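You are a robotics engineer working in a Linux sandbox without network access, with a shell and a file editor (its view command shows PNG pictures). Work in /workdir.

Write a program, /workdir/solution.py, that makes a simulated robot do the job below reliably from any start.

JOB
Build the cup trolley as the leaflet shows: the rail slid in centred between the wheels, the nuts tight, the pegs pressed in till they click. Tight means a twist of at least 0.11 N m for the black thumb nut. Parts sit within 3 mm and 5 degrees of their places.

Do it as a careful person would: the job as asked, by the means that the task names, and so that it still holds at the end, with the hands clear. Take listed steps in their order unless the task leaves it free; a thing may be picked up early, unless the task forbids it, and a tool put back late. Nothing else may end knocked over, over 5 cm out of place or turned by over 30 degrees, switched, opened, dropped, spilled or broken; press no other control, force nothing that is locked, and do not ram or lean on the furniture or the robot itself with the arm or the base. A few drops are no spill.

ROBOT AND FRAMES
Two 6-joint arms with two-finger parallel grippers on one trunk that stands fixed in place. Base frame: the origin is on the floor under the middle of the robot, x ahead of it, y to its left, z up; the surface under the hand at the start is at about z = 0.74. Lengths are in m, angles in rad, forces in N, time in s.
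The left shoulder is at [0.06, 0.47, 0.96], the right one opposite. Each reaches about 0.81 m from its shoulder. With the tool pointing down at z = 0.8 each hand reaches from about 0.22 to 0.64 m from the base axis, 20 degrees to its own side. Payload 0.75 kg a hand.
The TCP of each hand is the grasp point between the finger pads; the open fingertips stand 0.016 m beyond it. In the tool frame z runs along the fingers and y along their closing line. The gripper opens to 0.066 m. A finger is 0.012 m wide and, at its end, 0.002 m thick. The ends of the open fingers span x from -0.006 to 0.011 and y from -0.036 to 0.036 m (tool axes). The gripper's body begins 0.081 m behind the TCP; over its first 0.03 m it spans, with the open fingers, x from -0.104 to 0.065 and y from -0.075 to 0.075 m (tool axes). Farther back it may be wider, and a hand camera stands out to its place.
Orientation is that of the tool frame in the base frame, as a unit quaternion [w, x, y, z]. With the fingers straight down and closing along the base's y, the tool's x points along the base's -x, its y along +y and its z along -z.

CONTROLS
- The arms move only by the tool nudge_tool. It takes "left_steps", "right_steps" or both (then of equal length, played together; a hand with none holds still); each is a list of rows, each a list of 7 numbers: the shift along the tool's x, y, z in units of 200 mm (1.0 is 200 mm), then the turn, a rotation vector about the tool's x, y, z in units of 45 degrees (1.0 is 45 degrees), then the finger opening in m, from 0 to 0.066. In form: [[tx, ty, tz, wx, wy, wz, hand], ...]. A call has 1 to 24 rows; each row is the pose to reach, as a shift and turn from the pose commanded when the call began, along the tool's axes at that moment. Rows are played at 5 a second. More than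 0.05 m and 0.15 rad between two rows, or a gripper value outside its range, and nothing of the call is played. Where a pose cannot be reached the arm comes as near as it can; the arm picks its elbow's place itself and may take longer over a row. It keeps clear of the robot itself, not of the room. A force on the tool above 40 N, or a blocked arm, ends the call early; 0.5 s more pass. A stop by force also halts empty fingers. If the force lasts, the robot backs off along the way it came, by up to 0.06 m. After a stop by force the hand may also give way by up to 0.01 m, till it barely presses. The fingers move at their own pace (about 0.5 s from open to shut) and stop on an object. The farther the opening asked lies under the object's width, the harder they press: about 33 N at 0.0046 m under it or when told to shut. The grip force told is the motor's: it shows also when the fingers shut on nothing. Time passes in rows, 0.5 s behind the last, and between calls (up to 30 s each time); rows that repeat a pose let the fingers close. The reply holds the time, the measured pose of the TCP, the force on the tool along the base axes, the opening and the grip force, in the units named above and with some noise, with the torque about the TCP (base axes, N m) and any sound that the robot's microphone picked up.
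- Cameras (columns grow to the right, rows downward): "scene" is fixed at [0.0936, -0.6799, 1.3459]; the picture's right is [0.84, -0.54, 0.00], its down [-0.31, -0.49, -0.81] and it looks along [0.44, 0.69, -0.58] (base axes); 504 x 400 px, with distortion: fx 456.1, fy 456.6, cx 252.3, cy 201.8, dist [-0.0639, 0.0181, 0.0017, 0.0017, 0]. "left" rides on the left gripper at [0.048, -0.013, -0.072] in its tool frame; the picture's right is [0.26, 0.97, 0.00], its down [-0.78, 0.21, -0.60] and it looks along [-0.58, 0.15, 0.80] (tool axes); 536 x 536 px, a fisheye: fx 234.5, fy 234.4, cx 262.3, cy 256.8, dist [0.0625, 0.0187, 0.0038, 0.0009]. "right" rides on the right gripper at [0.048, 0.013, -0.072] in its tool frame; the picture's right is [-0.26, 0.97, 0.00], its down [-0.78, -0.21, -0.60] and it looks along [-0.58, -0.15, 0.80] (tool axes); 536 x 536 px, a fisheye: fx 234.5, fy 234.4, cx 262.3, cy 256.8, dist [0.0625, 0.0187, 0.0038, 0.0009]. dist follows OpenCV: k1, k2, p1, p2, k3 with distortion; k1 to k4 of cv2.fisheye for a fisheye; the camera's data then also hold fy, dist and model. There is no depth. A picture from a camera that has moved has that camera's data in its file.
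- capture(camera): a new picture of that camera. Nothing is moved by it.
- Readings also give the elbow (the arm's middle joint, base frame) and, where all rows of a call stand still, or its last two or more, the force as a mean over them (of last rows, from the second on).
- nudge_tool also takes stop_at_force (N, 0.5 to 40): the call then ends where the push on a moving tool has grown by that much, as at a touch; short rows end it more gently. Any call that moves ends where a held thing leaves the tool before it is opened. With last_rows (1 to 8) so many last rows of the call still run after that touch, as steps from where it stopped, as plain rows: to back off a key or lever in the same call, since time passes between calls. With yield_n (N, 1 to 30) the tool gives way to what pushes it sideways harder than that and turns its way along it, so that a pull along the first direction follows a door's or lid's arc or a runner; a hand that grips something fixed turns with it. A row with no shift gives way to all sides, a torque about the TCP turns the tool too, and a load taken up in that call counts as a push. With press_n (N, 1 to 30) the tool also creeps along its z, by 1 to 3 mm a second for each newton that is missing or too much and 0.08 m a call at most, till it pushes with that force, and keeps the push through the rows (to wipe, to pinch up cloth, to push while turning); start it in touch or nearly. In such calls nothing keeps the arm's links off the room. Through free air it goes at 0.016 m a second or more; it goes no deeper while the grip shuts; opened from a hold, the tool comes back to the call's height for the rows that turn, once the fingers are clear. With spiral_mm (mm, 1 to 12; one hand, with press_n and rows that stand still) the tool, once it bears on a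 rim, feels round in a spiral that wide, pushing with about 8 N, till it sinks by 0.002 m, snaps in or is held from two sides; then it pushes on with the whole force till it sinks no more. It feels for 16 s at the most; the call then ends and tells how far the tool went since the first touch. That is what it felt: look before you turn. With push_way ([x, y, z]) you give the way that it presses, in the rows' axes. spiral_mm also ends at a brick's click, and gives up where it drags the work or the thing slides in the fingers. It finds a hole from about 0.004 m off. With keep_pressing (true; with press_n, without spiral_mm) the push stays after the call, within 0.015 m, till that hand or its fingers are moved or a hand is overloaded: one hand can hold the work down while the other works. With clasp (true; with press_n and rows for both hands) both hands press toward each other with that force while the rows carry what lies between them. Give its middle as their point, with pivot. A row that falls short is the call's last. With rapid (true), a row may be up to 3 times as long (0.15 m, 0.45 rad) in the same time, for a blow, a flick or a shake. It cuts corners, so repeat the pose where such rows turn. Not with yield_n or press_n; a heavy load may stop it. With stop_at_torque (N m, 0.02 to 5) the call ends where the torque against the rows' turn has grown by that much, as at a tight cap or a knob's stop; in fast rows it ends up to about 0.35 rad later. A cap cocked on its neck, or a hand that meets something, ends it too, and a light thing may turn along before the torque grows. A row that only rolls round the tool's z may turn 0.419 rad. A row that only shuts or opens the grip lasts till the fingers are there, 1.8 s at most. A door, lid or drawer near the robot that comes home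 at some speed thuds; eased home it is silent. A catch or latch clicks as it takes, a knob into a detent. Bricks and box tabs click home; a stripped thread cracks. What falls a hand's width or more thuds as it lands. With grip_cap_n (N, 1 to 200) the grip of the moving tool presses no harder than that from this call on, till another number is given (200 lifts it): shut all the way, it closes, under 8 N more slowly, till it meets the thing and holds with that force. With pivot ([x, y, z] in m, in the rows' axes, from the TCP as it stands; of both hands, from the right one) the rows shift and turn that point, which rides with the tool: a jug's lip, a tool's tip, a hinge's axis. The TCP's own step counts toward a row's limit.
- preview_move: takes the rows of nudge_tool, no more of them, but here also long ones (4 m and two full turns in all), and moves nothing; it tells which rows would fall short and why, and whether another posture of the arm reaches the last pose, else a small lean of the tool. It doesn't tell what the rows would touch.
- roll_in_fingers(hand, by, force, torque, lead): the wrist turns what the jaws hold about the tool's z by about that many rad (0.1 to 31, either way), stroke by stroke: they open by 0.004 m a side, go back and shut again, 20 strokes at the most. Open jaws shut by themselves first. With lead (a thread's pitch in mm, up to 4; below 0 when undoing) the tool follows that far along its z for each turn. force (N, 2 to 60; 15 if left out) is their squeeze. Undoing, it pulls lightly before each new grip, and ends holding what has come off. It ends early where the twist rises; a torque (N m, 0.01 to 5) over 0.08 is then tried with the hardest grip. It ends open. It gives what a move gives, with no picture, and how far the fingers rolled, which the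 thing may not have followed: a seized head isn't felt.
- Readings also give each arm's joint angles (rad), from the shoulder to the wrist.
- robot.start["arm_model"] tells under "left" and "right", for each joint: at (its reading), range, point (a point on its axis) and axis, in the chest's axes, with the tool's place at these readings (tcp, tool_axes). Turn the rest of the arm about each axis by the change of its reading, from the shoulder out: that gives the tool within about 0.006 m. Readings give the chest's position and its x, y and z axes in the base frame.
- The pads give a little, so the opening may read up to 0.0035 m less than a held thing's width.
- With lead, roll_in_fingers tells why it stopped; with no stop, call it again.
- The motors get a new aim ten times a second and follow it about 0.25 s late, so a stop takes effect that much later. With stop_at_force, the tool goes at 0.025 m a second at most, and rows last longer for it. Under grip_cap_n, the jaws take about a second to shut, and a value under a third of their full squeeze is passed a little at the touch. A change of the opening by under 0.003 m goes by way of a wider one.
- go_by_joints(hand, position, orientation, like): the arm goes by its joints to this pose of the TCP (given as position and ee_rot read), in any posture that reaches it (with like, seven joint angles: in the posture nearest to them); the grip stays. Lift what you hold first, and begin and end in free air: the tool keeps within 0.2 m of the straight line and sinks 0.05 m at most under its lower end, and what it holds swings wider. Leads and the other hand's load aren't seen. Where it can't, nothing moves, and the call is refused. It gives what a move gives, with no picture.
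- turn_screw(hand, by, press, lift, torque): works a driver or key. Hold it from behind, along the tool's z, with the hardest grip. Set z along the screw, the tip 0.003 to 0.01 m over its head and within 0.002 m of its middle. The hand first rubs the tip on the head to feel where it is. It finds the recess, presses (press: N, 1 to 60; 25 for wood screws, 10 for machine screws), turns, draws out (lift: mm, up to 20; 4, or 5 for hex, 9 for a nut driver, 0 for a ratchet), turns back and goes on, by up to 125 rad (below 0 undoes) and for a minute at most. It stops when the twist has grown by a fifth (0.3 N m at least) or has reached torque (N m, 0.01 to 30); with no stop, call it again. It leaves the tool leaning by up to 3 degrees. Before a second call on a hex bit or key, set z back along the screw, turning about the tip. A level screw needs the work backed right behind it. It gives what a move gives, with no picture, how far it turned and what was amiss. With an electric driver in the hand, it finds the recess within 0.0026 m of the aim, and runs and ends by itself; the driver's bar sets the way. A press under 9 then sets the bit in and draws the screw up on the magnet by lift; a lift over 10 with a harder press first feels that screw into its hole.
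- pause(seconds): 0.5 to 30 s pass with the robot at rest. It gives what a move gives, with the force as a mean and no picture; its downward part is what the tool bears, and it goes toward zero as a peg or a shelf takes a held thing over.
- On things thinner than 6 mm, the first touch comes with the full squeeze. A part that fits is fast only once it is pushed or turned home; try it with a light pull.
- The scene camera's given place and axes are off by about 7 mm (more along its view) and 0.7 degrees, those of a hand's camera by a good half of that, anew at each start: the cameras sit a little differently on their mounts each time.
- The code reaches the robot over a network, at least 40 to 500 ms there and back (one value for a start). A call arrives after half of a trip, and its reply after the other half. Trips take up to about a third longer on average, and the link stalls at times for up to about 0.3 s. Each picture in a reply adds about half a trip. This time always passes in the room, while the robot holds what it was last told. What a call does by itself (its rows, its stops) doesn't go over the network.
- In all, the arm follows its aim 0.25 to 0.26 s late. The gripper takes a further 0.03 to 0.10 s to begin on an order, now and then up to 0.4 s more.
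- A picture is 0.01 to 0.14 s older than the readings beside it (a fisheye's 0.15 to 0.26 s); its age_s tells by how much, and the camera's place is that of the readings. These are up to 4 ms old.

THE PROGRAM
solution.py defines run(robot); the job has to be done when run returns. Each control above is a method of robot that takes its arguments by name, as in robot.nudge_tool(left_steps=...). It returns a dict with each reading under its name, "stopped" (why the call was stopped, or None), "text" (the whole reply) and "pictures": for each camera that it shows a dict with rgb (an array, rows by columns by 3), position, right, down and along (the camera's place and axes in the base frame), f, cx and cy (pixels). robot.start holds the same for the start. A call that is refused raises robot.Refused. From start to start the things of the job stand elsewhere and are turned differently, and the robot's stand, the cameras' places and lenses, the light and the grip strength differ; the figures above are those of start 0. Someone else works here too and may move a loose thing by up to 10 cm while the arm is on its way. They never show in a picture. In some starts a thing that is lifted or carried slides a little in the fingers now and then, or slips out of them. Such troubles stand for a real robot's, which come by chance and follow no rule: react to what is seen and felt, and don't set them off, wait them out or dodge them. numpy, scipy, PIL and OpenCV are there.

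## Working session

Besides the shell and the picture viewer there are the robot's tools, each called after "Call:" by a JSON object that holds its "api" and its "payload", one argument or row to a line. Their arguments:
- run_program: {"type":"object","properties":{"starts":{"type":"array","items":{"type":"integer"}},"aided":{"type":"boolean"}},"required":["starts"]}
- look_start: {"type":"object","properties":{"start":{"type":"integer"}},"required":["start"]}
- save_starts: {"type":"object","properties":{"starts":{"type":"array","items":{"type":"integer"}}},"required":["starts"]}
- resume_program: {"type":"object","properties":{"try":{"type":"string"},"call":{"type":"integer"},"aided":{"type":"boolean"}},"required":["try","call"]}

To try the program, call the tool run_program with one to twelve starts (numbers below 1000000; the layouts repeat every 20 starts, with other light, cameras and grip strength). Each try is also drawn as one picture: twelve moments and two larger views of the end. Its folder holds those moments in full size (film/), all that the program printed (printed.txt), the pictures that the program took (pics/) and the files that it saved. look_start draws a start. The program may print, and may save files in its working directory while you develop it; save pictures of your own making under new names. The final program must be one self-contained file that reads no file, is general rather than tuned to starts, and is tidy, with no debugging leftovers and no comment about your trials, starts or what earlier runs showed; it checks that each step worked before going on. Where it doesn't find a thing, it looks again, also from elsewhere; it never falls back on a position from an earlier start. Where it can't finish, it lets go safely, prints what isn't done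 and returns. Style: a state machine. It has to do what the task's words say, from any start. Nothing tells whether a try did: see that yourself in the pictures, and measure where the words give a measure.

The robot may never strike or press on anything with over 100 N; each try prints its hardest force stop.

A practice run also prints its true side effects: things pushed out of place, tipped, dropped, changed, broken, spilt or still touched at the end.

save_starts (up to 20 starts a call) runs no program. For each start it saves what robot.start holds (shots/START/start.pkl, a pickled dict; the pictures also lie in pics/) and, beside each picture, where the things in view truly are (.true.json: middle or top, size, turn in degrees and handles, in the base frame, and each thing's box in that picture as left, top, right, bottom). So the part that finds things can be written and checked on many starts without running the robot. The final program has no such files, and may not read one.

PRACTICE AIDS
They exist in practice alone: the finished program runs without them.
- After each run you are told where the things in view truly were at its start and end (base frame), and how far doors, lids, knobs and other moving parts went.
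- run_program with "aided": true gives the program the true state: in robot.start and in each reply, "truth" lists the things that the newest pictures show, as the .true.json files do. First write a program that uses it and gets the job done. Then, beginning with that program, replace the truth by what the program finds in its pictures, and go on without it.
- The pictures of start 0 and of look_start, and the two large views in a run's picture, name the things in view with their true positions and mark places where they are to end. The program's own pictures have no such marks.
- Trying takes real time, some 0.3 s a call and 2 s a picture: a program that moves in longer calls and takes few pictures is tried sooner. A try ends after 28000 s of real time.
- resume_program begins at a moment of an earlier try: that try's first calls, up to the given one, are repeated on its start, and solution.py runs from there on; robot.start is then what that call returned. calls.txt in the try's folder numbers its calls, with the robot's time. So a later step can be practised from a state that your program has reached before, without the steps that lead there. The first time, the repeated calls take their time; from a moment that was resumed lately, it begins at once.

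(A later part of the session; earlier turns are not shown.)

```bash
cd /workdir && cat src/job.py | sed -n 1,320p
```

```text
from hands import *


# ---------------------------------------------------------------- the job

STUD_TIP, SHOULDER, DECK_TOP, BOSS_TOP, PIN_TOUCH = MM * np.array([56, 38, 50, 62, 43])
PIN, WHEELBASE = 7 * MM, 112 * MM
PIN_FIT = {"depth": 1.7 * MM, "push": 2.2, "test": 4.5}
PITCH, FREE_RUN, STROKE, TIGHT = 1 * MM, 36.0, 2.8, 0.11
PATIENCE, MOST_STEPS = 7, 150


def leans(part):
    return part.pose[2, 2] < np.cos(8 * DEG)


def lies_flat(part):
    return part.pose[2, 3] < TABLE + 3 * MM and not leans(part)


class Job(Hands):
    """The steps of the leaflet as states; each does one part and names the next state."""

    def __init__(self, robot):
        super().__init__(robot)
        self.state, self.steps = "survey", 0
        self.plate, self.station, self.way = None, None, None
        self.history = []  # dev
        self.troubles, self.loose_nut, self.turned, self.unclicked, self.centred = [], None, 0.0, 0, False

    def step(self):
        """Runs the present state; a trouble leads to recovery, and too many without progress to giving up."""
        try:
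            self.state, self.steps = getattr(self, self.state)(), self.steps + 1
        except (Trouble, ValueError, IndexError) as trouble:
            print(f"{self.state}: {trouble}")
            import traceback; isinstance(trouble, Trouble) or print(traceback.format_exc()); self.history.append(self.state)  # dev
            self.troubles.append(self.state)
            self.state = "recover"
        if self.state != "done" and (len(self.troubles) > PATIENCE or self.steps > MOST_STEPS):
            self.state = self.give_up()

    # -- what the steps share

    def reserved(self):
        if self.plate.has("rail"):
            return stand(self.plate.pose, 0.02)
        return np.vstack([stand(self.station, 0.02), lane(self.station, 0.01), track(self.way, 0.01)])

    def free_seats(self, kind, spots):
        taken = self.plate.has(kind)
        return [frame(spot + SEAT[kind] * MM * UP) for spot in spots if all(norm(spot[:2] - T[:2, 3]) > 0.01 for T in taken)]

    def build_in(self, kind, seat):
        self.plate.join(kind, seat)
        self.lost, self.troubles = None, []

    def fetch(self, parts, seat, tilts=TILTS):
        """Picks up the part that is easiest to take to a seat, by way of a stop on the table if it is far or leans."""
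        parts = [part for part in parts if not lies_flat(part)] or parts
        for _ in range(3):
            goal, things = self.plate.pose @ seat, self.things()
            move, part = min(((best_move(part, goal, things, tilts), part) for part in parts), key=lambda o: o[0].cost)
            move = Move(np.inf) if leans(part) else move
            if move.cost > 12:
                cost, first, stopping = min((best_stop(part, goal, things, self.ground, self.reserved(), tilts) + (part,)
                                             for part in parts), key=lambda o: o[0])
                if cost + 4 < move.cost:
                    self.shift(stopping, first)
                    continue
            if np.isfinite(move.cost):
                arm = self.pick(part, move)
                return arm, frame(seat[:3, 3], self.plate.pose[:3, :3].T @ move.goal[:3, :3])
        raise Trouble(f"no way to bring the {parts[0].kind}")

    def over(self, arm, seat, height, base=None):
        """The tool's pose that holds its part over a seat on the trolley or another base, at a height above the table."""
        return (base or self.plate).pose @ raised(seat, height - seat[2, 3]) @ inv(arm.grasp)

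    def see(self, arm, base=None):
        """A look at the trolley or another base, which must be about where it was."""
        base = base or self.plate
        view = self.look(arm, base)
        if view.support.get(base, 0) < 0.4:
            raise Trouble(f"the {base.kind} isn't where it was")
        return view

    def align(self, arm, target, base=None):
        """Looks and corrects till the held part is where it should be, as the trolley stands."""
        for _ in range(3):
            self.see(arm, base)
            off = norm(gap(arm.tool, target())[:2])
            self.body.reach(arm, target())
            if off < 4 * MM:
                break

    def work_in(self, arm, at, rim, radius, swing=0.0, depth=2.5 * MM, push=3.2, test=2.0, sizes=(1, 2)):
        """Lowers the held part past a rim; while it bears on that, moves it about under a light push. Tells if it sank."""
        def sunk():
            print(f"   sunk {-gap(at(rim), arm.tool)[2] / MM:.1f}", gap(at(rim), arm.tool)[:2] / MM)  # dev
            return gap(at(rim), arm.tool)[2] < -depth

        way = line(arm.tool, at(rim + 3 * MM), 2.5 * MM) + line(at(rim + 3 * MM), at(rim - 2 * MM), 0.8 * MM)
        self.body.press(arm, way + way[-1:] * 3, np.r_[np.zeros(len(way)), np.linspace(test / 3, test, 3)])
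        for size in sizes:
            if sunk():
                return True
            way = twisted(wiggled(at(rim - MM), size * radius), (at(rim) @ arm.grasp)[:3, 3], min(size, 2) * swing)
            self.body.press(arm, way + [at(rim - 2 * MM)], [push] * len(way) + [max(push, test)])
        return sunk()

    def enter(self, arm, at, rim, radius, base=None, **options):
        """Works the held part in past a rim; where it doesn't go, lifts it, takes new aim and feels wider."""
        for sizes in ((1, 2), (1, 2, 3), (2, 3, 4), (1.5, 2.5, 3.5)):
            if self.work_in(arm, at, rim, radius, sizes=sizes, **options):
                return
            self.body.go(arm, at(rim + 5 * MM), 0.004)
            self.align(arm, lambda: at(rim + 4 * MM), base)
        raise Trouble(f"the {arm.held.kind} doesn't go in")

    def face_station(self, part):
        """Names that end of a long part its front which points more the station's way."""
        if abs(wrapped(yaw_of(part.pose) - yaw_of(self.station))) > np.pi / 2:
            part.turn_round()
            self.world.add(part, (2 * MM, 2 * MM, 2 * DEG))

    def stands_well(self):
        """Whether the trolley can be built where the plate stands."""
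        plate = self.plate
        return station_strain(plate.pose, 0) < station_strain(self.station, 8 * MM) + 5 \
            and not in_the_way([plate.pose], plate.pose, self.world.parts, 4 * MM)

    def right_way_round(self, view, seat):
        """The deck's seat, turned so that its peg holes lie as a view shows them."""
        return max((seat, seat @ frame(R=rot_z(np.pi))),
                   key=lambda place: Outline(view, Part("deck", self.plate.pose @ place), self.world.parts).support())

    def find_on(self, view, kind, seat, most):
        """Looks for a part on its seat or up to a height over it; gives the support and how far it lies from the seat."""
        fits = []
        for z in np.arange(0, most + MM, 2 * MM):
            part = Part("spacer top" if kind == "spacer" else kind, self.plate.pose @ raised(seat, z))
            support = fit_alone([view], part, self.world.parts, part.pose, np.r_[0.5, 0.5, 2, 1, 1, 1] * MM, (4, 3, 2, 2))
            fits.append((support, gap(self.plate.pose @ seat, part.pose)[:3]))
        return max(fits, key=lambda fit: fit[0] - 150 * norm(fit[1][:2]))

    # -- the states

    def survey(self):
        """Finds every part that isn't built in yet; looks again from elsewhere while one is missing."""
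        world, views = self.world, []
        trolley = [self.plate] if self.plate and self.plate.joined else []
        built = [kind for part in trolley for kind in ["plate"] + [joined for joined, _ in part.joined]]
        wanted = {kind: count - built.count(kind) for kind, count in COUNT.items()}
        for aside in ASIDES:
            views += self.look_round(aside)
            self.ground = survey(world, views, wanted, trolley, self.misses)
            missing = [kind for kind, count in wanted.items() if len(world.of_kind(kind)) < count]
            if not missing:
                break
            print("missing", missing)  # dev
        else:
            self.lost = Part(missing[0], self.plate.pose) if trolley else None
            raise Trouble("can't find the " + ", ".join(missing))
        self.plate = world.of_kind("plate")[0]
        if self.plate.has("rail"):
            return "nuts" if self.plate.has("deck") else "centre_rail"
        if not (trolley and self.stands_well()):
            self.station = choose_station(self.plate, world, self.ground)
            self.way = [self.station]
        return "set_plate"

    def recover(self):
        """Frees the hands after a trouble."""
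        for arm in self.arms.values():
            if arm.held:
                self.put_aside(arm)
            elif arm.tool[2, 3] < TABLE + 0.1:
                self.body.grip(arm, min(max(arm.width + 0.008, 0.029), OPEN), 2)
                self.body.lift(arm, 0.05)
        if self.lost and self.lost is self.plate:
            if not self.plate.joined:
                self.world.remove(self.plate)
            self.lost = None
        return "search" if self.lost else "survey"

    def put_aside(self, arm):
        """Sets down what a hand holds: a peg in its holder, other parts where there is room, failing that where they are."""
        part = arm.held
        if part is self.plate:
            self.leave(arm)
        elif not self.holds(arm, part.kind) or self.troubles[-2:] == ["recover"] * 2:
            self.let_go(arm)
        elif part.kind == "peg" and self.troubles[-1] != "recover":
            self.return_peg(arm)
        else:
            self.body.lift(arm, 0.03, 0.008)
            part.pose = arm.tool @ arm.grasp
            places = [(cost + 20 * norm(place[:2, 3] - part.xy) + strain(arm.hand, place @ inv(arm.grasp)), place)
                      for place, cost in free_places(part, self.things(), self.ground, self.reserved())]
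            if not places:
                raise Trouble(f"there is no room for the {part.kind}")
            self.put(arm, min(places, key=lambda offer: offer[0])[1])

    def search(self):
        """Looks for a lost part round the place where it left the fingers; it may have fallen on its seat."""
        part, plate, self.lost = self.lost, self.plate, None
        broken_off = [state for state in self.troubles if state not in ("recover", "search")][-1]
        if part in self.world.parts:
            self.world.remove(part)
        views = self.look_closely(part.xy, plate)
        support, place = hunt(views, part, self.world.parts), inv(plate.pose) @ part.pose
        print(f"   hunt {part.kind} {support:.2f}", place[:3, 3] / MM, turn_of(place[:3, :3]) / DEG)  # dev
        if support < 0.36 or part.pose[2, 2] < np.cos(50 * DEG):
            return "survey"
        if not self.take_as_seated(part.kind, place, views[0]):
            if lies_flat(part):
                part.pose = on_table(*part.xy, yaw_of(part.pose))
            self.world.add(part, (2 * MM, 2 * MM, 2 * DEG))
        return broken_off

    def take_as_seated(self, kind, place, view):
        """Builds in a part that was found at a place on the trolley, if that is its seat; a nut may be just on its stud."""
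        spots = STUDS if kind in ("spacer", "wheel", "nut") else [place[:3, 3] * (kind == "rail", 0, 0)]
        for seat in self.free_seats(kind, spots):
            off = place[:3, 3] - seat[:3, 3]
            if kind != "peg" and norm(off[:2]) < 3 * MM and -4 * MM < off[2] < (9 if spots is STUDS else 3) * MM \
                    and (kind in ROUND or abs(place[1, 0]) < 0.05 and abs(seat[0, 3]) < 0.05):
                self.build_in(kind, self.right_way_round(view, seat) if kind == "deck" else seat)
                if kind == "nut":
                    arms = sorted(self.arms.values(), key=lambda arm: norm((self.plate.pose @ seat)[:3, 3] - shoulder(arm.hand)))
                    self.loose_nut, self.turned = (arms[0], seat), 0.0
                return True
        return False

    def return_peg(self, arm):
        holder, pegs = self.world.of_kind("holder")[0], self.world.of_kind("peg")
        seats = [frame((x, 0, 0), rot_z(turn)) for x in PEG_ROW for turn in HEADINGS
                 if all(norm(apply(holder.pose, (x, 0, 0))[:2] - peg.xy) > 0.01 for peg in pegs)]
        points = hand_points(opening_for("peg"))
        seat = min(seats, key=lambda seat: stance_cost(arm.hand, [self.over(arm, seat, 0, holder)], points, self.things())[0])
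        at = partial(self.over, arm, seat, base=holder)
        self.travel(arm, at(PIN + 15 * MM))
        self.align(arm, lambda: at(PIN + 4 * MM), holder)
        self.enter(arm, at, PIN, 0.9 * MM, holder, **PIN_FIT)
        self.body.go(arm, at(0), 0.002, free=False)
        self.leave(arm)

    def set_plate(self):
        """Slides the plate to the station; in stages, if no hand can hold it all the way."""
        plate = self.plate
        self.face_station(plate)
        if self.stands_well():
            self.station, self.way = plate.pose, [plate.pose]
            return "spacers"
        way = best_way(plate.pose, self.station, self.world.parts, self.ground, 13 * MM)[1]
        if way is None:
            raise Trouble("the peg holder is in the way")
        self.way, offers = way, []
        if in_the_way(way, self.station, self.world.parts, 13 * MM):
            return "clear"
        for k in range(3):
            stage = way[:len(way) - k * len(way) // 3]
            move = best_move(plate, stage[-1], self.things())
            if move.hand and all(self.arms[move.hand].reaches(T @ move.grasp) for T in stage):
                offers.append((move.cost + (-3 if move.grip == "axle" else 6) * k, move, stage))
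        if not offers:
            raise Trouble("no way to move the plate")
        self.slide(plate, *min(offers, key=lambda offer: offer[0])[1:])
        return "set_plate"

    def clear(self):
        """Moves aside a part that lies where the trolley is to be built."""
        blocking = in_the_way(self.way, self.station, self.world.parts, 13 * MM)
        offers = [best_stop(part, raised(self.station, 0.04), self.things(), self.ground, self.reserved(),
                            TILTS[:1] if part.kind == "nut" else TILTS) + (part,) for part in blocking]
        _, move, part = min(offers, key=lambda offer: offer[0])
        self.shift(part, move)
        return "set_plate"

    def spacers(self):
        return "spacers" if self.slip_on("spacer") else "wheels"

    def wheels(self):
        return "wheels" if self.slip_on("wheel") else "rail"

    def slip_on(self, kind):
        """Puts a spacer or a wheel on the next axle; tells whether there was one."""
        seats = self.free_seats(kind, STUDS)
        if not seats:
            return False
        arm, seat = self.fetch(self.world.of_kind(kind), seats[0])
        at = partial(self.over, arm, seat)
        self.travel(arm, at(STUD_TIP + 12 * MM))
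        self.align(arm, lambda: at(STUD_TIP + 5 * MM))
        self.enter(arm, at, STUD_TIP, 1.3 * MM, push=2.2)
        self.enter(arm, at, SHOULDER, 1.1 * MM, swing=6 * DEG)
        self.body.go(arm, at(seat[2, 3] + 2 * MM), 0.004, free=False)
        print("   down", gap(at(seat[2, 3]), arm.tool)[:3] / MM)  # dev
        self.let_go(arm)
        support, off = self.find_on(self.see(arm), kind, seat, 8 * MM)
        print(f"   seat {support:.2f}", off / MM)  # dev
        if support < 0.55 or off[2] > 3 * MM:
            raise Trouble(f"the {kind} isn't on its seat")
        self.build_in(kind, seat)
        return True

    def feed_tilt(self):
        return min(TILTS[:4], key=lambda tilt: [feed_strain(self.plate.pose, tilt, margin) for margin in (6 * MM, 0)])

    def rail(self):
        """Slides the rail in till it lies in both pairs of wheels; draws it out again if that fails."""
        if self.plate.has("rail"):
            return "centre_rail"
        if not self.stands_well():
            return "survey"
        body, plate, rail = self.body, self.plate, self.world.of_kind("rail")[0]
        self.face_station(rail)
        arm, seat = self.fetch([rail], frame((RAIL_START, 0, SEAT["rail"] * MM)), [self.feed_tilt()])
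```

```bash
cd /workdir && cat src/job.py | sed -n 320,620p
```

```text
        def at(front, lift):
            slope = (lift - 0.7 * MM) / (front + WHEELBASE / 2) if front > 0 else 0
            return plate.pose @ frame((front, 0, seat[2, 3] + lift), rot_y(-slope)) @ frame((-0.11, 0, 0)) @ inv(arm.grasp)

        self.travel(arm, at(RAIL_START + 0.11, 15 * MM))
        self.align(arm, lambda: at(RAIL_START + 0.11, 3 * MM))
        try:
            for pair in (-WHEELBASE / 2, WHEELBASE / 2):
                self.pass_wheels(arm, at, pair)
            body.go(arm, at(WHEELBASE / 2 + 13 * MM, 0), 0.003, free=False)
        except Trouble:
            body.go(arm, at(RAIL_START + 0.11, MM), 0.006, free=False)
            raise
        self.build_in("rail", frame(((inv(plate.pose) @ self.let_go(arm).pose)[0, 3], 0, seat[2, 3])))
        return "centre_rail"

    def pass_wheels(self, arm, at, pair):
        """Brings the rail's front to a pair of wheels from a little above, at other heights if need be, and between them."""
        for lift in MM * np.array([0, 2.5, -2, 4.5, -3.5, 0]):
            self.body.go(arm, at(pair - 15 * MM, lift + 2 * MM), 0.006, free=pair < 0)
            self.align(arm, lambda: at(pair - 14 * MM, lift + 2 * MM))
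            before = self.plate.pose  # dev
            fronts = np.arange(-13, 7, 1.2)
            lifts = np.interp(fronts, (-9, -5, 0), (lift + 2 * MM, lift - MM, lift / 2 + 0.5 * MM))
            self.body.follow(arm, [at(pair + front * MM, z) for front, z in zip(fronts, lifts)], free=False)
            self.see(arm)
            front = apply(inv(self.plate.pose) @ arm.held.pose, (0.11, 0, 0))[0]
            print(f"   pair {(front - pair) / MM:.1f}", gap(before, self.plate.pose)[:2] / MM)  # dev
            if front > pair - 3.5 * MM:
                return
        raise Trouble("the rail doesn't go between the wheels")

    def rail_offset(self, view):
        """How far the rail lies from the middle, by its near end in a view."""
        plate = self.plate
        seat = plate.has("rail")[0]
        clearness, shift = find_rail_end(view, plate.pose @ seat @ frame((-0.11, 0, 9 * MM)))
        print(f"   rail {clearness:.2f} {(seat[0, 3] + shift) / MM:.1f}")  # dev
        if clearness < 0.6:
            raise Trouble("the rail's end isn't to be seen")
        plate.join("rail", frame((shift, 0, 0)) @ plate.take_off("rail"))
        return seat[0, 3] + shift

    def centre_rail(self):
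        """Takes the rail by its end and moves it to the middle; as it rolls easily, again after the nuts and the pegs."""
        body, plate, arm, tilt = self.body, self.plate, self.use("right"), max(self.feed_tilt(), TILTS[1])

        def at(offset):
            return grasp_pose("rail", apply(plate.pose, (offset - 0.098, 0, SEAT["rail"] * MM)), yaw_of(plate.pose), tilt)

        body.retrack(arm)
        self.travel(arm, raised(at(plate.has("rail")[0][0, 3]), 0.035), opening_for("rail"))
        for near_enough in MM * np.array([1.7 if plate.has("peg") else 1.3, 1.3, 1.5, 1.8, 2, 2]):
            offset = self.rail_offset(self.see(arm))
            if abs(offset) < near_enough:
                self.centred = len(plate.has("peg")) == COUNT["peg"]
                return "finish" if self.centred else "pad" if len(plate.has("nut")) == COUNT["nut"] else "deck"
            body.go(arm, at(offset), 0.007)
            body.reach(arm, at(offset))
            body.grip(arm, 0, 2)
            start, shift = arm.tool, -offset - np.sign(offset) * 0.7 * MM
            body.go(arm, nudged(start, np.r_[shift * plate.pose[:3, 0], 0, 0, 0]), 0.004, free=False)
            offset += gap(start, arm.tool)[:3] @ plate.pose[:3, 0]
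            plate.join("rail", frame((offset, 0, plate.take_off("rail")[2, 3])))
            body.grip(arm, opening_for("rail"), 2)
            body.lift(arm, 0.035)
        raise Trouble("the rail doesn't stay in the middle")

    def vantages(self, arm, view, T):
        """Poses beside T, first those from which the camera sees most of the trolley past the held part."""
        offers = []
        for far in (0.065, 0.085):
            for way in np.arange(12) * 30 * DEG:
                aside = nudged(T, np.r_[rot_z(way)[:, 0] * far, 0, 0, 0])
                view.pose, arm.held.pose = aside @ arm.calibration.mount, aside @ arm.grasp
                outline = Outline(view, self.plate, self.world.parts + [arm.held])
                if len(outline.P) > 20 and np.isfinite(strain(arm.hand, aside)):
                    W = apply(self.plate.pose, outline.P)
                    g = view.pull(W, outline.project()[1])
                    J = np.c_[g[:, :2], np.cross(W - self.plate.pose[:3, 3], g)[:, 2] / 0.06]
                    load = 1 + 4 * ramp(norm(aside[:2, 3] - shoulder(arm.hand)[:2]), 0.595, 0.625)
                    offers.append((load * far * np.trace(np.linalg.inv(J.T @ J + np.eye(3))), aside))
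        return [aside for _, aside in sorted(offers, key=lambda offer: offer[0])]

    def deck(self):
        """Lowers the deck onto the studs, aiming by a view from aside, as it hides them from above."""
        body, plate = self.body, self.plate
        if plate.has("deck"):
            return "nuts"
        arm, seat = self.fetch(self.world.of_kind("deck"), frame(SEAT["deck"] * MM * UP))
        at = partial(self.over, arm, seat)
        view = self.look(arm)
        for choice, check in ((0, True), (0, False), (3, True), (3, False), (6, True), (6, False)):
            self.travel(arm, self.vantages(arm, view, at(STUD_TIP + 12 * MM))[:choice + 1][-1])
            self.see(arm)
            body.go(arm, at(STUD_TIP + 7 * MM), 0.012)
            if check:
                self.look(arm)
            body.reach(arm, at(STUD_TIP + 4 * MM))
            if self.work_in(arm, at, STUD_TIP, 1.5 * MM, 1 * DEG):
                body.go(arm, at(SHOULDER), 0.002, free=False)
                print("   down", gap(at(SHOULDER), arm.tool)[:3] / MM)  # dev
            self.look(arm)
            if arm.held.pose[2, 3] < TABLE + SHOULDER + 6 * MM:
                break
            body.go(arm, at(STUD_TIP + 12 * MM), 0.006)
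        else:
            raise Trouble("the deck doesn't go onto the studs")
        self.let_go(arm)
        plate.join("deck", seat)
        view = self.look(arm, plate)
        plate.take_off("deck")
        support, off = self.find_on(view, "deck", seat, 4 * MM)
        print(f"   deck {support:.2f}", off / MM)  # dev
        if support < 0.5 or off[2] > 3 * MM:
            raise Trouble("the deck doesn't lie on its seat")
        self.build_in("deck", self.right_way_round(view, seat))
        return "nuts"

    def nuts(self):
        """Sets a nut on the next stud and gives it a first turn."""
        if self.loose_nut:
            return "tighten"
        seats = self.free_seats("nut", STUDS)
        if not seats:
            return "pad" if self.plate.has("pad") else "centre_rail"
        arm, seat = self.fetch(self.world.of_kind("nut"), seats[0], TILTS[:1])

        def at(height, twist):
            turn = arm.calibration.reading(self.over(arm, seat, height))[5] - twist
            return self.over(arm, seat @ frame(R=rot_z(turn)), height)

        self.travel(arm, at(STUD_TIP + 12 * MM, 0.3 - STROKE))
        self.align(arm, lambda: at(STUD_TIP + 4 * MM, 0.1 - STROKE))
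        twists = np.arange(0.2 - STROKE, STROKE - 0.1, 0.13)
        depths = 1.3 * np.arange(len(twists)) - 3.5
        self.body.press(arm, [at(STUD_TIP - MM * min(depth, 2), twist) for depth, twist in zip(depths, twists)],
                        2.2 * ramp(depths, 2, 5))
        arm.held, self.loose_nut, self.turned = None, (arm, seat), twists[-1] - twists[0]
        self.plate.join("nut", raised(seat, 5 * MM))
        return "tighten"

    def tighten(self):
        """Screws the loose nut down stroke by stroke, near its seat in short steps, till it resists three fresh grips."""
        if not self.loose_nut:
            return "nuts"
        body, plate, (arm, seat), firm = self.body, self.plate, self.loose_nut, 0

        def at(height):
            T = grasp_pose("nut", apply(plate.pose, (seat[0, 3], seat[1, 3], height - MM)), 0, 0)
            return T @ frame(R=rot_z(-STROKE - arm.calibration.reading(T)[5]))

        if norm(gap(arm.tool, at(STUD_TIP))[:3]) > 0.015:
            body.retrack(self.use(arm.hand))
            self.travel(arm, at(STUD_TIP + 0.02), 0.029)
        for _ in range(20):
            body.grip(arm, 0.029)
            if firm == 3:
                body.lift(arm, 0.04)
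                self.loose_nut, self.troubles = None, []
                return "nuts"
            body.roll(arm, -STROKE)
            view = self.see(arm)
            plate.take_off("nut")
            support, off = self.find_on(view, "nut", seat, 6 * MM)
            print(f"   nut {support:.2f}", off / MM, gap(arm.tool, at(seat[2, 3] + off[2]))[:3] / MM, end=" ")  # dev
            if support < 0.4:
                self.loose_nut, self.lost = None, Part("nut", plate.pose @ seat)
                raise Trouble("the nut isn't on its stud")
            plate.join("nut", raised(seat, off[2] * (not firm)))
            body.reach(arm, at(seat[2, 3] + off[2]), 0.7 * MM, 1.5 * MM, 3)
            body.grip(arm, 0)
            if self.holds(arm, "nut"):
                if off[2] > 4.8 * MM:
                    body.press(arm, [arm.tool], [2.2])
                free = min(FREE_RUN - self.turned, 2 * np.pi * (off[2] - 0.8 * MM) / PITCH)
                firm += self.turn_nut(arm, free) and (off[2] < 1.6 * MM or self.turned > FREE_RUN)
                self.turned += arm.q[5] + STROKE
                print(f"turned {self.turned:.1f}", end="")  # dev
            print()  # dev
        raise Trouble("the nut doesn't get tight")

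    def turn_nut(self, arm, free):
        """One stroke, fast as far as the nut surely runs free; tells whether it ended at a twist that is tight."""
        if free > 0.5:
            self.body.roll(arm, min(STROKE, arm.aim[5] + free), rest=0)
            print(f"[{free:.1f}] {arm.twist:.2f}", end=" ")  # dev
        while arm.aim[5] < STROKE - 0.01 and self.holds(arm, "nut"):
            self.body.roll(arm, min(STROKE, arm.aim[5] + 0.35), rest=0)
            print(f"{arm.twist:.2f}", end=" ")  # dev
            if arm.twist > TIGHT + 0.01:
                return True
        return False

    def pad(self):
        """Sets the cork pad over the deck's boss."""
        if self.plate.has("pad"):
            return "pegs"
        arm, seat = self.fetch(self.world.of_kind("pad"), frame(SEAT["pad"] * MM * UP))
        at = partial(self.over, arm, seat)
        self.travel(arm, at(BOSS_TOP + 15 * MM))
        self.align(arm, lambda: at(BOSS_TOP + 5 * MM))
        self.enter(arm, at, BOSS_TOP, 1.5 * MM)
        self.body.go(arm, at(DECK_TOP - 2 * MM), 0.002, free=False)
        print("   down", gap(at(DECK_TOP), arm.tool)[:3] / MM)  # dev
        if gap(at(DECK_TOP), arm.tool)[2] > 2 * MM:
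            self.body.press(arm, wiggled(at(DECK_TOP), MM), 5)
        self.let_go(arm)
        support, off = self.find_on(self.see(arm), "pad", seat, 12 * MM)
        print(f"   pad {support:.2f}", off / MM)  # dev
        if support < 0.45 or off[2] > 3 * MM:
            raise Trouble("the pad doesn't lie on the deck")
        self.build_in("pad", seat)
        return "pegs"

    def pegs(self):
        """Stands a peg in the next hole and presses it in."""
        body, plate = self.body, self.plate
        seats = self.free_seats("peg", PEG_HOLES @ plate.has("deck")[0][:3, :3].T)
        if not seats:
            return "centre_rail"
        arm, seat = self.fetch(self.world.of_kind("peg"), seats[0])
        at = partial(self.over, arm, seat)
        self.travel(arm, at(PIN_TOUCH + 15 * MM))
        body.clicked = False
        for _ in range(4):
            self.align(arm, lambda: at(PIN_TOUCH + 4 * MM))
            self.enter(arm, at, PIN_TOUCH, 0.9 * MM, **PIN_FIT)
            if self.press_home(arm, at):
                break
            body.go(arm, at(PIN_TOUCH + 5 * MM), 0.004)
        else:
            raise Trouble("the peg doesn't find its hole")
        body.go(arm, at(seat[2, 3]), free=False)
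        self.let_go(arm)
        self.build_in("peg", seat)
        if not body.clicked:
            self.unclicked += 1
        view = self.see(arm)  # dev
        plate.take_off("peg")  # dev
        print("   lean", self.lean_of([view], seat))  # dev
        plate.join("peg", seat)  # dev
        return "pegs"

    def press_home(self, arm, at):
        """Sets the held peg upright and presses it, ever harder, till it clicks; tells whether it is in its hole."""
        body = self.body
        if not body.clicked:
            self.see(arm)
        for force in range(4, 25, 2):
            if body.clicked:
                break
            aim = at(gap(at(0), arm.tool)[2] - 2 * MM)
            way = [aim] * 2 if force < 16 else wiggled(aim, 0.5 * MM)
            body.press(arm, way, [force - 1] + [force] * (len(way) - 1))
            print("   press", force, gap(at(0), arm.tool)[:3] / MM)  # dev
            if force > 5 and gap(at(PIN_TOUCH), arm.tool)[2] > -2 * MM and not body.clicked:
                return False
        return True

    def lean_of(self, views, seat):  # dev
        mouth = self.plate.pose @ frame((seat[0, 3], seat[1, 3], DECK_TOP))  # dev
        peg, fits = Part("peg", mouth), []  # dev
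        for lean in bench_grid((-9, -9), (10, 10), 4.5).reshape(-1, 2) * DEG:  # dev
            peg.pose = mouth @ frame(R=spin(np.r_[lean, 0])) @ frame((0, 0, seat[2, 3] - DECK_TOP))  # dev
            support = fit_alone(views, peg, self.world.parts, peg.pose @ frame((0, 0, DECK_TOP - seat[2, 3])), (0.3 * MM, 0.3 * MM, 0.3 * MM, 5 * DEG, 5 * DEG, 1e-4), (5, 3, 2))  # dev
            fits.append((round(support, 2), np.cross(UP, peg.pose[:3, 2])[:2] / DEG))  # dev
        return max(fits, key=lambda fit: fit[0])  # dev

    def finish(self):
        """Takes the hands clear."""
        for arm in self.arms.values():
            self.park(arm)
        print(f"not done: {self.unclicked} of the pegs didn't click" if self.unclicked else "the trolley is built")
        return "done"

    def give_up(self):
        """Lets go safely, and tells what isn't done."""
        for arm in self.arms.values():
            for release in (self.put_aside, self.let_go):
                with suppress(Trouble):
                    if arm.held:
                        release(arm)
            with suppress(Trouble):
                self.body.grip(arm, max(arm.opening, 0.029), 2)
                self.park(arm)
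        left = [f"{COUNT[kind] - built} x {kind}" for kind in SEAT
                for built in [len(self.plate.has(kind)) if self.plate else 0] if built < COUNT[kind]]
        left += ["tightening a nut"] * bool(self.loose_nut) + ["the last check of the rail"] * (not self.centred)
        print("not done:", ", ".join(left) or "taking the hands clear")
        return "done"


def run(robot):
    job = Job(robot)
    while job.state != "done":
        job.step()
```

```bash
cd /workdir && cat src/motion.py src/kin.py src/kit.py; cat /tmp/r13.py
```

```text
from survey import *


# ---------------------------------------------------------------- moving the arms

GIVE = 1e-3 * np.array([3, 5.6, 2.3, 8, 4.5, 70])  # of each joint, in rad for a N m
LAGS = 1e-3 * np.array([  # of each joint, turning forward and backward: unloaded, and by the lean of upper arm, forearm and hand
    [(-2.2, 0, 0, 0), (-8.2, 8.7, 7.3, 3.7), (-2.5, 0, 1.6, -1.1), (-1.5, 0, 0, 0), (-1.6, 0, 0, 4.5), (-2.7, 0, 0, 0)],
    [(2.7, 0, 0, 0), (10.1, 29, 17.5, 5.1), (8.1, 0, 3.9, -1.6), (1.7, 0, 0, 0), (3.9, 0, 0, 6.2), (1.5, 0, 0, 0)]])
LOADS = {"rail": 0.8e-3, "deck": 2.4e-3}


class Trouble(Exception):
    """A step that didn't work out, but may be tried again."""


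def line(A, B, step=0.03, turn=0.12):
    """Poses on the straight way from A to B, without A."""
    d = gap(A, B)
    n = int(max(1, np.ceil(norm(d[:3]) / step), np.ceil(norm(d[3:]) / turn)))
    return [nudged(A, d * k / n) for k in range(1, n + 1)]


def twisted(poses, point, angle):
    """The same poses, turned to and fro about the upright through a point."""
    swings = angle * np.sin(np.linspace(0, np.pi * max(1, round(len(poses) / 4)), len(poses) + 1)[1:])
    return [frame(point) @ frame(R=rot_z(swing)) @ frame(-point) @ T for T, swing in zip(poses, swings)]


def wiggled(T, radius):
    """Poses that lead the fingertips, from the wrist, round a widening spiral about a pose and back to it."""
    sizes, back = np.r_[np.linspace(0.25, 1, 13), np.ones(6), 0.6, 0.3, 0] * radius / HAND, frame((0, 0, -HAND))
    return [T @ back @ frame(R=spin((size * np.cos(k), size * np.sin(k), 0))) @ inv(back) for k, size in enumerate(sizes)]


class Arm:
    """One arm: what it reads, what it was last told, and what it holds."""

    def __init__(self, hand, calibration, reply):
        self.hand, self.calibration = hand, calibration
        self.read(reply)
        self.aim, self.exact, self.opening = self.q.copy(), False, OPEN
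        self.learnt = np.zeros((2, 6))
        self.held, self.grip, self.grasp = None, None, None

    def read(self, reply):
        w, x, y, z = reply[self.hand + "_ee_rot"]
        self.q = inverse(self.hand, frame(reply[self.hand + "_position"], Rotation.from_quat([x, y, z, w]).as_matrix()))
        self.width = reply[self.hand + "_grip_width"]
        self.twist = -np.dot(reply[self.hand + "_moment"], forward(self.hand, self.q)[:3, 2])
        self.joints = list(reply[self.hand + "_joint angles"])

    @property
    def tool(self):
        return self.calibration.tool(self.q)

    def reaches(self, T):
        q = self.calibration.reading(T)
        return np.abs(q - np.clip(q, *LIMITS)).max() < 0.5 * DEG

    def lags(self, q):
        """How far each joint reads from its command while it turns forward, and backward."""
        leans = np.sin([np.pi / 2, q[1] + 0.2, q[1] + q[2], q[1] + q[2] + q[4]])
        levers = np.array([norm(UPPER_ARM) * leans[1], 0]) + FOREARM * leans[2]
        lags = LAGS @ leans + self.learnt
        lags[:, 1:3] += LOADS.get(self.held and self.held.kind, 0) * np.array([[5, 2], [10, 6]]) * levers
        ahead, back = lags
        return (ahead + back) / 2 + np.outer((-0.5, 0.5), np.maximum(back - ahead, 2e-3))

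    def commands(self, readings):
        """Joint commands that lead through these readings in spite of friction, and each joint's last way."""
        last, way, out = self.q.copy(), np.zeros(6), []
        for q in readings:
            moving = np.abs(q - last) > 7e-4
            way[moving], last[moving] = np.sign(q - last)[moving], q[moving]
            ahead, back = self.lags(q)
            out.append(last - (ahead + back) / 2 - way * (ahead - back) / 2)
        return out, way

    def learn(self, q, way):
        """Corrects the lags by how far the joints came to rest from a reading that was meant."""
        miss = np.clip(self.q - q, -0.006, 0.006)
        self.learnt += 0.1 * miss * np.array([way > 0, way < 0])

    def rows(self, commands):
        """The rows of nudge_tool for joint commands."""
        back = inv(forward(self.hand, self.aim))
        steps = [back @ forward(self.hand, command) for command in commands]
        return [[float(v) for v in np.r_[T[:3, 3] / 0.2, turn_of(T[:3, :3]) / (45 * DEG), self.opening]] for T in steps]


class Body:
    """The robot: both arms and their cameras."""

    def __init__(self, robot, world):
        self.robot, self.world = robot, world
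        self.arms = {hand: Arm(hand, world.arms[hand], robot.start) for hand in SIDE}
        self.reply, self.clicked = None, False

    def call(self, control, **arguments):
        try:
            self.reply = getattr(self.robot, control)(**arguments)
        except self.robot.Refused as refusal:
            raise Trouble(f"a move was refused ({refusal})")
        heard = " ".join(text for text in self.reply["text"].splitlines() if text.startswith("heard"))
        self.clicked |= "snap" in heard or "click" in heard
        if heard:  # dev
            print("  ", heard)  # dev
        for arm in self.arms.values():
            arm.read(self.reply)
        return self.reply

    def lose_track(self, arm):
        """After a call that moved the command by itself, that is taken to lie where the arm rests."""
        arm.aim, arm.exact = arm.q - arm.lags(arm.q).mean(0), False

    def retrack(self, arm):
        """Sets the command to a known pose near the present one; needs free air."""
        if not arm.exact:
            aim = arm.q - arm.lags(arm.q).mean(0)
            T = forward(arm.hand, aim)
            x, y, z, w = Rotation.from_matrix(T[:3, :3]).as_quat().tolist()
            self.call("go_by_joints", hand=arm.hand, position=T[:3, 3].tolist(), orientation=[w, x, y, z], like=arm.joints)
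            arm.aim, arm.exact = aim, True

    def send(self, arm, commands, **options):
        """Plays joint commands; steps that are too long for a row are split."""
        fine, ahead = [arm.aim], list(np.clip(commands, *LIMITS))
        while ahead:
            d = gap(forward(arm.hand, fine[-1]), forward(arm.hand, ahead[0]))
            if norm(d[:3]) > 0.047 or norm(d[3:]) > 0.142 or np.abs(ahead[0] - fine[-1]).max() > 0.3:
                ahead.insert(0, (fine[-1] + ahead[0]) / 2)
            else:
                fine.append(ahead.pop(0))
        for k in range(1, len(fine), 24):
            batch = fine[k:k + 24]
            self.call("nudge_tool", **{arm.hand + "_steps": arm.rows(batch)}, **options)
            arm.aim = batch[-1]
            if self.reply["stopped"]:
                self.lose_track(arm)
                if "left the tool" in self.reply["stopped"] and arm.held:
                    raise Trouble(f"the {arm.held.kind} slipped out of the fingers")
                return False
        return True

    def press(self, arm, poses, forces):
        """Leads the tool through true poses while it pushes straight down with a force, or one for each."""
        readings = [arm.calibration.reading(T) for T in poses]
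        per_newton = -GIVE * jacobian(arm.hand, readings[-1])[2]
        commands = list(arm.commands(readings)[0] + np.outer(forces, per_newton))
        return self.send(arm, commands + commands[-1:])

    def follow(self, arm, poses, rest=2, free=True, **options):
        """Leads the tool through true poses, and leaves the joints without strain so that they don't creep."""
        readings = [arm.calibration.reading(T) for T in poses]
        commands, way = arm.commands(readings)
        last = readings[-1]
        done = self.send(arm, commands + commands[-1:] * rest + [last - arm.lags(last).mean(0)] * (rest > 0), **options)
        if done and free and np.abs(arm.q - last).max() > 0.04:
            print("   lost track", (arm.q - last) / MM)  # dev
            self.lose_track(arm)
        elif done and free and rest:
            arm.learn(last, way)
        return done

    def go(self, arm, T, step=0.03, **options):
        if not arm.reaches(T):
            raise Trouble("the hand doesn't reach so far")
        return self.follow(arm, line(arm.tool, T, step), **options)

    def lift(self, arm, height, step=0.012):
        self.follow(arm, line(arm.tool, raised(arm.tool, height), step))

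    def reach(self, arm, T, within=0.8 * MM, height=2 * MM, tries=2):
        """Corrects the tool's place till the readings agree with a pose."""
        for _ in range(tries):
            miss = gap(arm.tool, T)
            if norm(miss[:2]) < within and abs(miss[2]) < height and norm(miss[3:]) < 0.8 * DEG:
                break
            self.go(arm, T)

    def roll(self, arm, angle, step=0.4, rest=2, **options):
        """Turns the last joint alone to an angle."""
        turns = np.linspace(0, angle - arm.aim[5], int(abs(angle - arm.aim[5]) / step) + 2)[1:]
        rows = [[0, 0, 0, 0, 0, float(turn / (45 * DEG)), arm.opening] for turn in turns]
        self.call("nudge_tool", **{arm.hand + "_steps": rows + rows[-1:] * rest}, **options)
        arm.aim = np.r_[arm.aim[:5], angle]
        if self.reply["stopped"]:
            self.lose_track(arm)

    def grip(self, arm, opening, rows=1, **options):
        arm.opening = float(np.clip(opening, 0, OPEN))
        return self.send(arm, [arm.aim] * rows, **options)

    def snap(self, arm):
        """A picture from the hand's camera, placed by the arm's calibration."""
        view = View(self.robot.capture(camera=arm.hand)["pictures"][arm.hand])
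        view.hand, view.slip, view.opening = arm.hand, np.zeros(6), arm.width
        arm.q = view.q = inverse(arm.hand, view.pose @ inv(nominal_mount(arm.hand)))
        view.mask_hand(arm.calibration.mount, arm.width)
        self.world.locate(view)
        return view
from det import *


# ---------------------------------------------------------------- arm geometry

UPPER_ARM, FOREARM, HAND = np.array([0.05955, 0, 0.3]), 0.3, 0.1998
DOWN = np.diag([-1.0, 1.0, -1.0])
LIMITS = DEG * np.array([(-170, -100, 24, -170, 5, -170), (170, 68.3, 170, 170, 120, 170)])


def shoulder(hand):
    return np.array([0.06, 0.47 * SIDE[hand], 0.96])


def forward(hand, q):
    """The tool's pose for waist, shoulder, elbow, forearm roll, wrist pitch and twist."""
    waist = rot_z(q[0])
    fore = waist @ rot_y(q[1] + q[2])
    R = fore @ rot_z(q[3]) @ rot_y(q[4]) @ rot_z(q[5])
    return frame(shoulder(hand) + waist @ rot_y(q[1]) @ UPPER_ARM + fore[:, 2] * FOREARM + R[:, 2] * HAND, R)


def wrist(hand, T):
    return T[:3, 3] - T[:3, 2] * HAND - shoulder(hand)


def inverse(hand, T):
    """The joint angles for a pose of the tool, or for the nearest one that the arm reaches."""
    w, upper, lean = wrist(hand, T), norm(UPPER_ARM), np.arctan2(UPPER_ARM[0], UPPER_ARM[2])
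    bend = np.arccos(np.clip((w @ w - upper ** 2 - FOREARM ** 2) / (2 * upper * FOREARM), -1, 1))
    lift = np.arctan2(norm(w[:2]), w[2]) - np.arctan2(FOREARM * np.sin(bend), upper + FOREARM * np.cos(bend))
    waist = np.arctan2(w[1], w[0])
    M = (rot_z(waist) @ rot_y(lift + bend)).T @ T[:3, :3]
    return np.array([waist, lift - lean, bend + lean, np.arctan2(M[1, 2], M[0, 2]),
                     np.arccos(np.clip(M[2, 2], -1, 1)), np.arctan2(M[2, 1], -M[2, 0])])


def jacobian(hand, q):
    T = forward(hand, q)
    return np.array([gap(T, forward(hand, q + d)) for d in 1e-6 * np.eye(6)]).T / 1e-6


def pointing(p, heading, tilt=0.0):
    """A pose with the fingers down, or tilted from there toward a heading."""
    return frame(p, rot_z(heading) @ rot_y(-tilt) @ DOWN)


def bearing(hand, p):
    d = np.asarray(p)[:2] - shoulder(hand)[:2]
    return np.arctan2(d[1], d[0])


class Calibration:
    """How an arm's true joints and camera differ from what it reads."""

    def __init__(self, hand):
        self.hand, self.mount = hand, nominal_mount(hand)
        self.errors, self.slip = np.zeros(8), np.zeros(6)

    def prior(self):
        middle = (0.42, 0.15 * SIDE[self.hand], 0.85)
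        q = inverse(self.hand, pointing(middle, bearing(self.hand, middle)))
        J = jacobian(self.hand, q)[:3] @ self.effects(q)
        spread = np.array([2.0, 2.0, 2.0, 3.0, 3.0, 2.2, 0.4, 0.8]) * DEG
        return np.linalg.inv(np.diag(spread ** -2) + J.T @ J / (5 * MM) ** 2)

    def effects(self, q):
        """Joint changes per error: six offsets, and the sag of shoulder and elbow under their load."""
        fore = np.sin(q[1] + q[2])
        sag = np.zeros((6, 2))
        sag[1, 0], sag[2, 1] = np.sin(q[1] + 0.2) + 0.6 * fore - 1.2, fore - 1
        return np.c_[np.eye(6), sag]

    def tool(self, q, slip=None):
        """The true pose of the tool at a reading of the joints."""
        return nudged(forward(self.hand, q + self.effects(q) @ self.errors), self.slip if slip is None else slip)

    def reading(self, T):
        """What the joints read when the tool is truly at a pose."""
        q = inverse(self.hand, nudged(T, -self.slip))
        return q - self.effects(q) @ self.errors
from geo import *


# ---------------------------------------------------------------- the kit, in mm

STUDS = MM * np.array([(56, 26, 0), (56, -26, 0), (-56, 26, 0), (-56, -26, 0)])
PEG_HOLES = MM * np.array([(0, 41, 0), (35.5, -20.5, 0), (-35.5, -20.5, 0)])
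PEG_ROW = MM * np.array([-32, 0, 32])
AXLE = Round([(4.94, 11.2), (4.94, 36.3), (4.24, 37)])
THREAD = Round([(2.93, 37), (2.93, 54.9), (2.08, 55.75)])
SHAPES = {
    "plate": Shape(Slab(150.05, 84.04, 8.56, 4.25, 11.2), *[(solid, frame(p)) for p in STUDS for solid in (AXLE, THREAD)]),
    "spacer": Shape(Round([(8.45, 0), (8.45, 8.3)], [(5.3, 8.3), (8.45, 8.3)])),
    "wheel": Shape(Round([(13.3, 1.35), (18, 6.3), (18, 9.7), (13.3, 14.65)]),
                   Round([(10.8, 14.65), (10.8, 15.75)], [(5.43, 15.75)])),
    "rail": Shape(Slab(219.9, 18.95, 0, 0, 20.15)),
    "deck": Shape(Slab(150.5, 102, 9.4, 2, 10.8), Round([(19.8, 10.8), (19.8, 22.7), (18.8, 23.7)]),
                  *[(Round([], [(3.5, 10.8)]), frame(p)) for p in STUDS],
                  *[(Round([], [(3.3, 10.8)]), frame(p)) for p in PEG_HOLES]),
    "nut": Shape(Round([(8.87, 2.3), (9.87, 3.3), (9.87, 12.4), (8.87, 13.4)], [(3.2, 13.4)])),
    "pad": Shape(Round([(27.8, 0), (27.8, 16.65)])),
    "holder": Shape(Slab(98.6, 38.9, 4.2, 0, 14.4)),
    "peg": Shape(Round([(5.78, 14.2), (5.78, 60.2), (4.2, 62.2)], [(4.2, 62.2)])),
    "spacer top": Shape(Round([], [(5.3, 8.3), (8.45, 8.3)]))}
COUNT = {"plate": 1, "spacer": 4, "wheel": 4, "rail": 1, "deck": 1, "nut": 4, "pad": 1, "holder": 1, "peg": 3}
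SEAT = {"spacer": 12, "wheel": 21, "rail": 19, "deck": 38, "nut": 50, "pad": 50, "peg": 36}
RINGS = ("spacer", "wheel", "nut", "pad")
ROUND = RINGS + ("peg",)


def rail_profile(step=0.4 * MM):
    """The edges of the rail's end face, four V slots round a bore, as points and tangents about its middle."""
    side = MM * np.array([(-9.8, 10), (-5.2, 10), (-2, 7.3), (-2, 6), (2, 6), (2, 7.3), (5.2, 10), (9.8, 10)])
    corners = [np.c_[side, np.zeros(len(side))] @ rot_z(k * np.pi / 2) for k in range(4)]
    edges = [segment(p, q, int(norm(q - p) / step)) for Q in corners for p, q in zip(Q, Q[1:])]
    return [np.vstack([edge[k] for edge in edges + [Round.ring(2.1 * MM, 0, step)]])[:, ::-1] for k in (0, 1)]
from dbg import *
import re
D=[]
for hand,P,op,t in pickle.load(open('/workdir/maps/chest.pkl','rb')):
    m=re.search(r"\(row (\d+): the arm would meet the robot's body; short by ([\d.]+) m",t)
    if m: k=int(m.group(1))-1; D.append((hand,P[k],op,True,k,float(m.group(2))))
    elif 'every row' in t: D.append((hand,P[-1],op,False,len(P),0))
pickle.dump(D,open('/tmp/chest.pkl','wb'))
rows=[]
for hand,T,op,hit,k,s in D:
    tilt=np.arccos(min(1,-T[2,2]))/DEG; rows.append((round(T[2,3],3),round(tilt),round(wrapped(yaw_of(T)+np.pi)/DEG),round(T[1,3]*1e3),round(T[0,3]*1e3),hand[0],hit,op))
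for z in sorted({r[0] for r in rows}):
  for tl in (0,18,37):
    print(z,tl,' '.join(f"h{r[2]}y{r[3]}:{'' if r[6] else '<'}{r[4]}" for r in sorted(rows) if r[0]==z and r[1]==tl))
```

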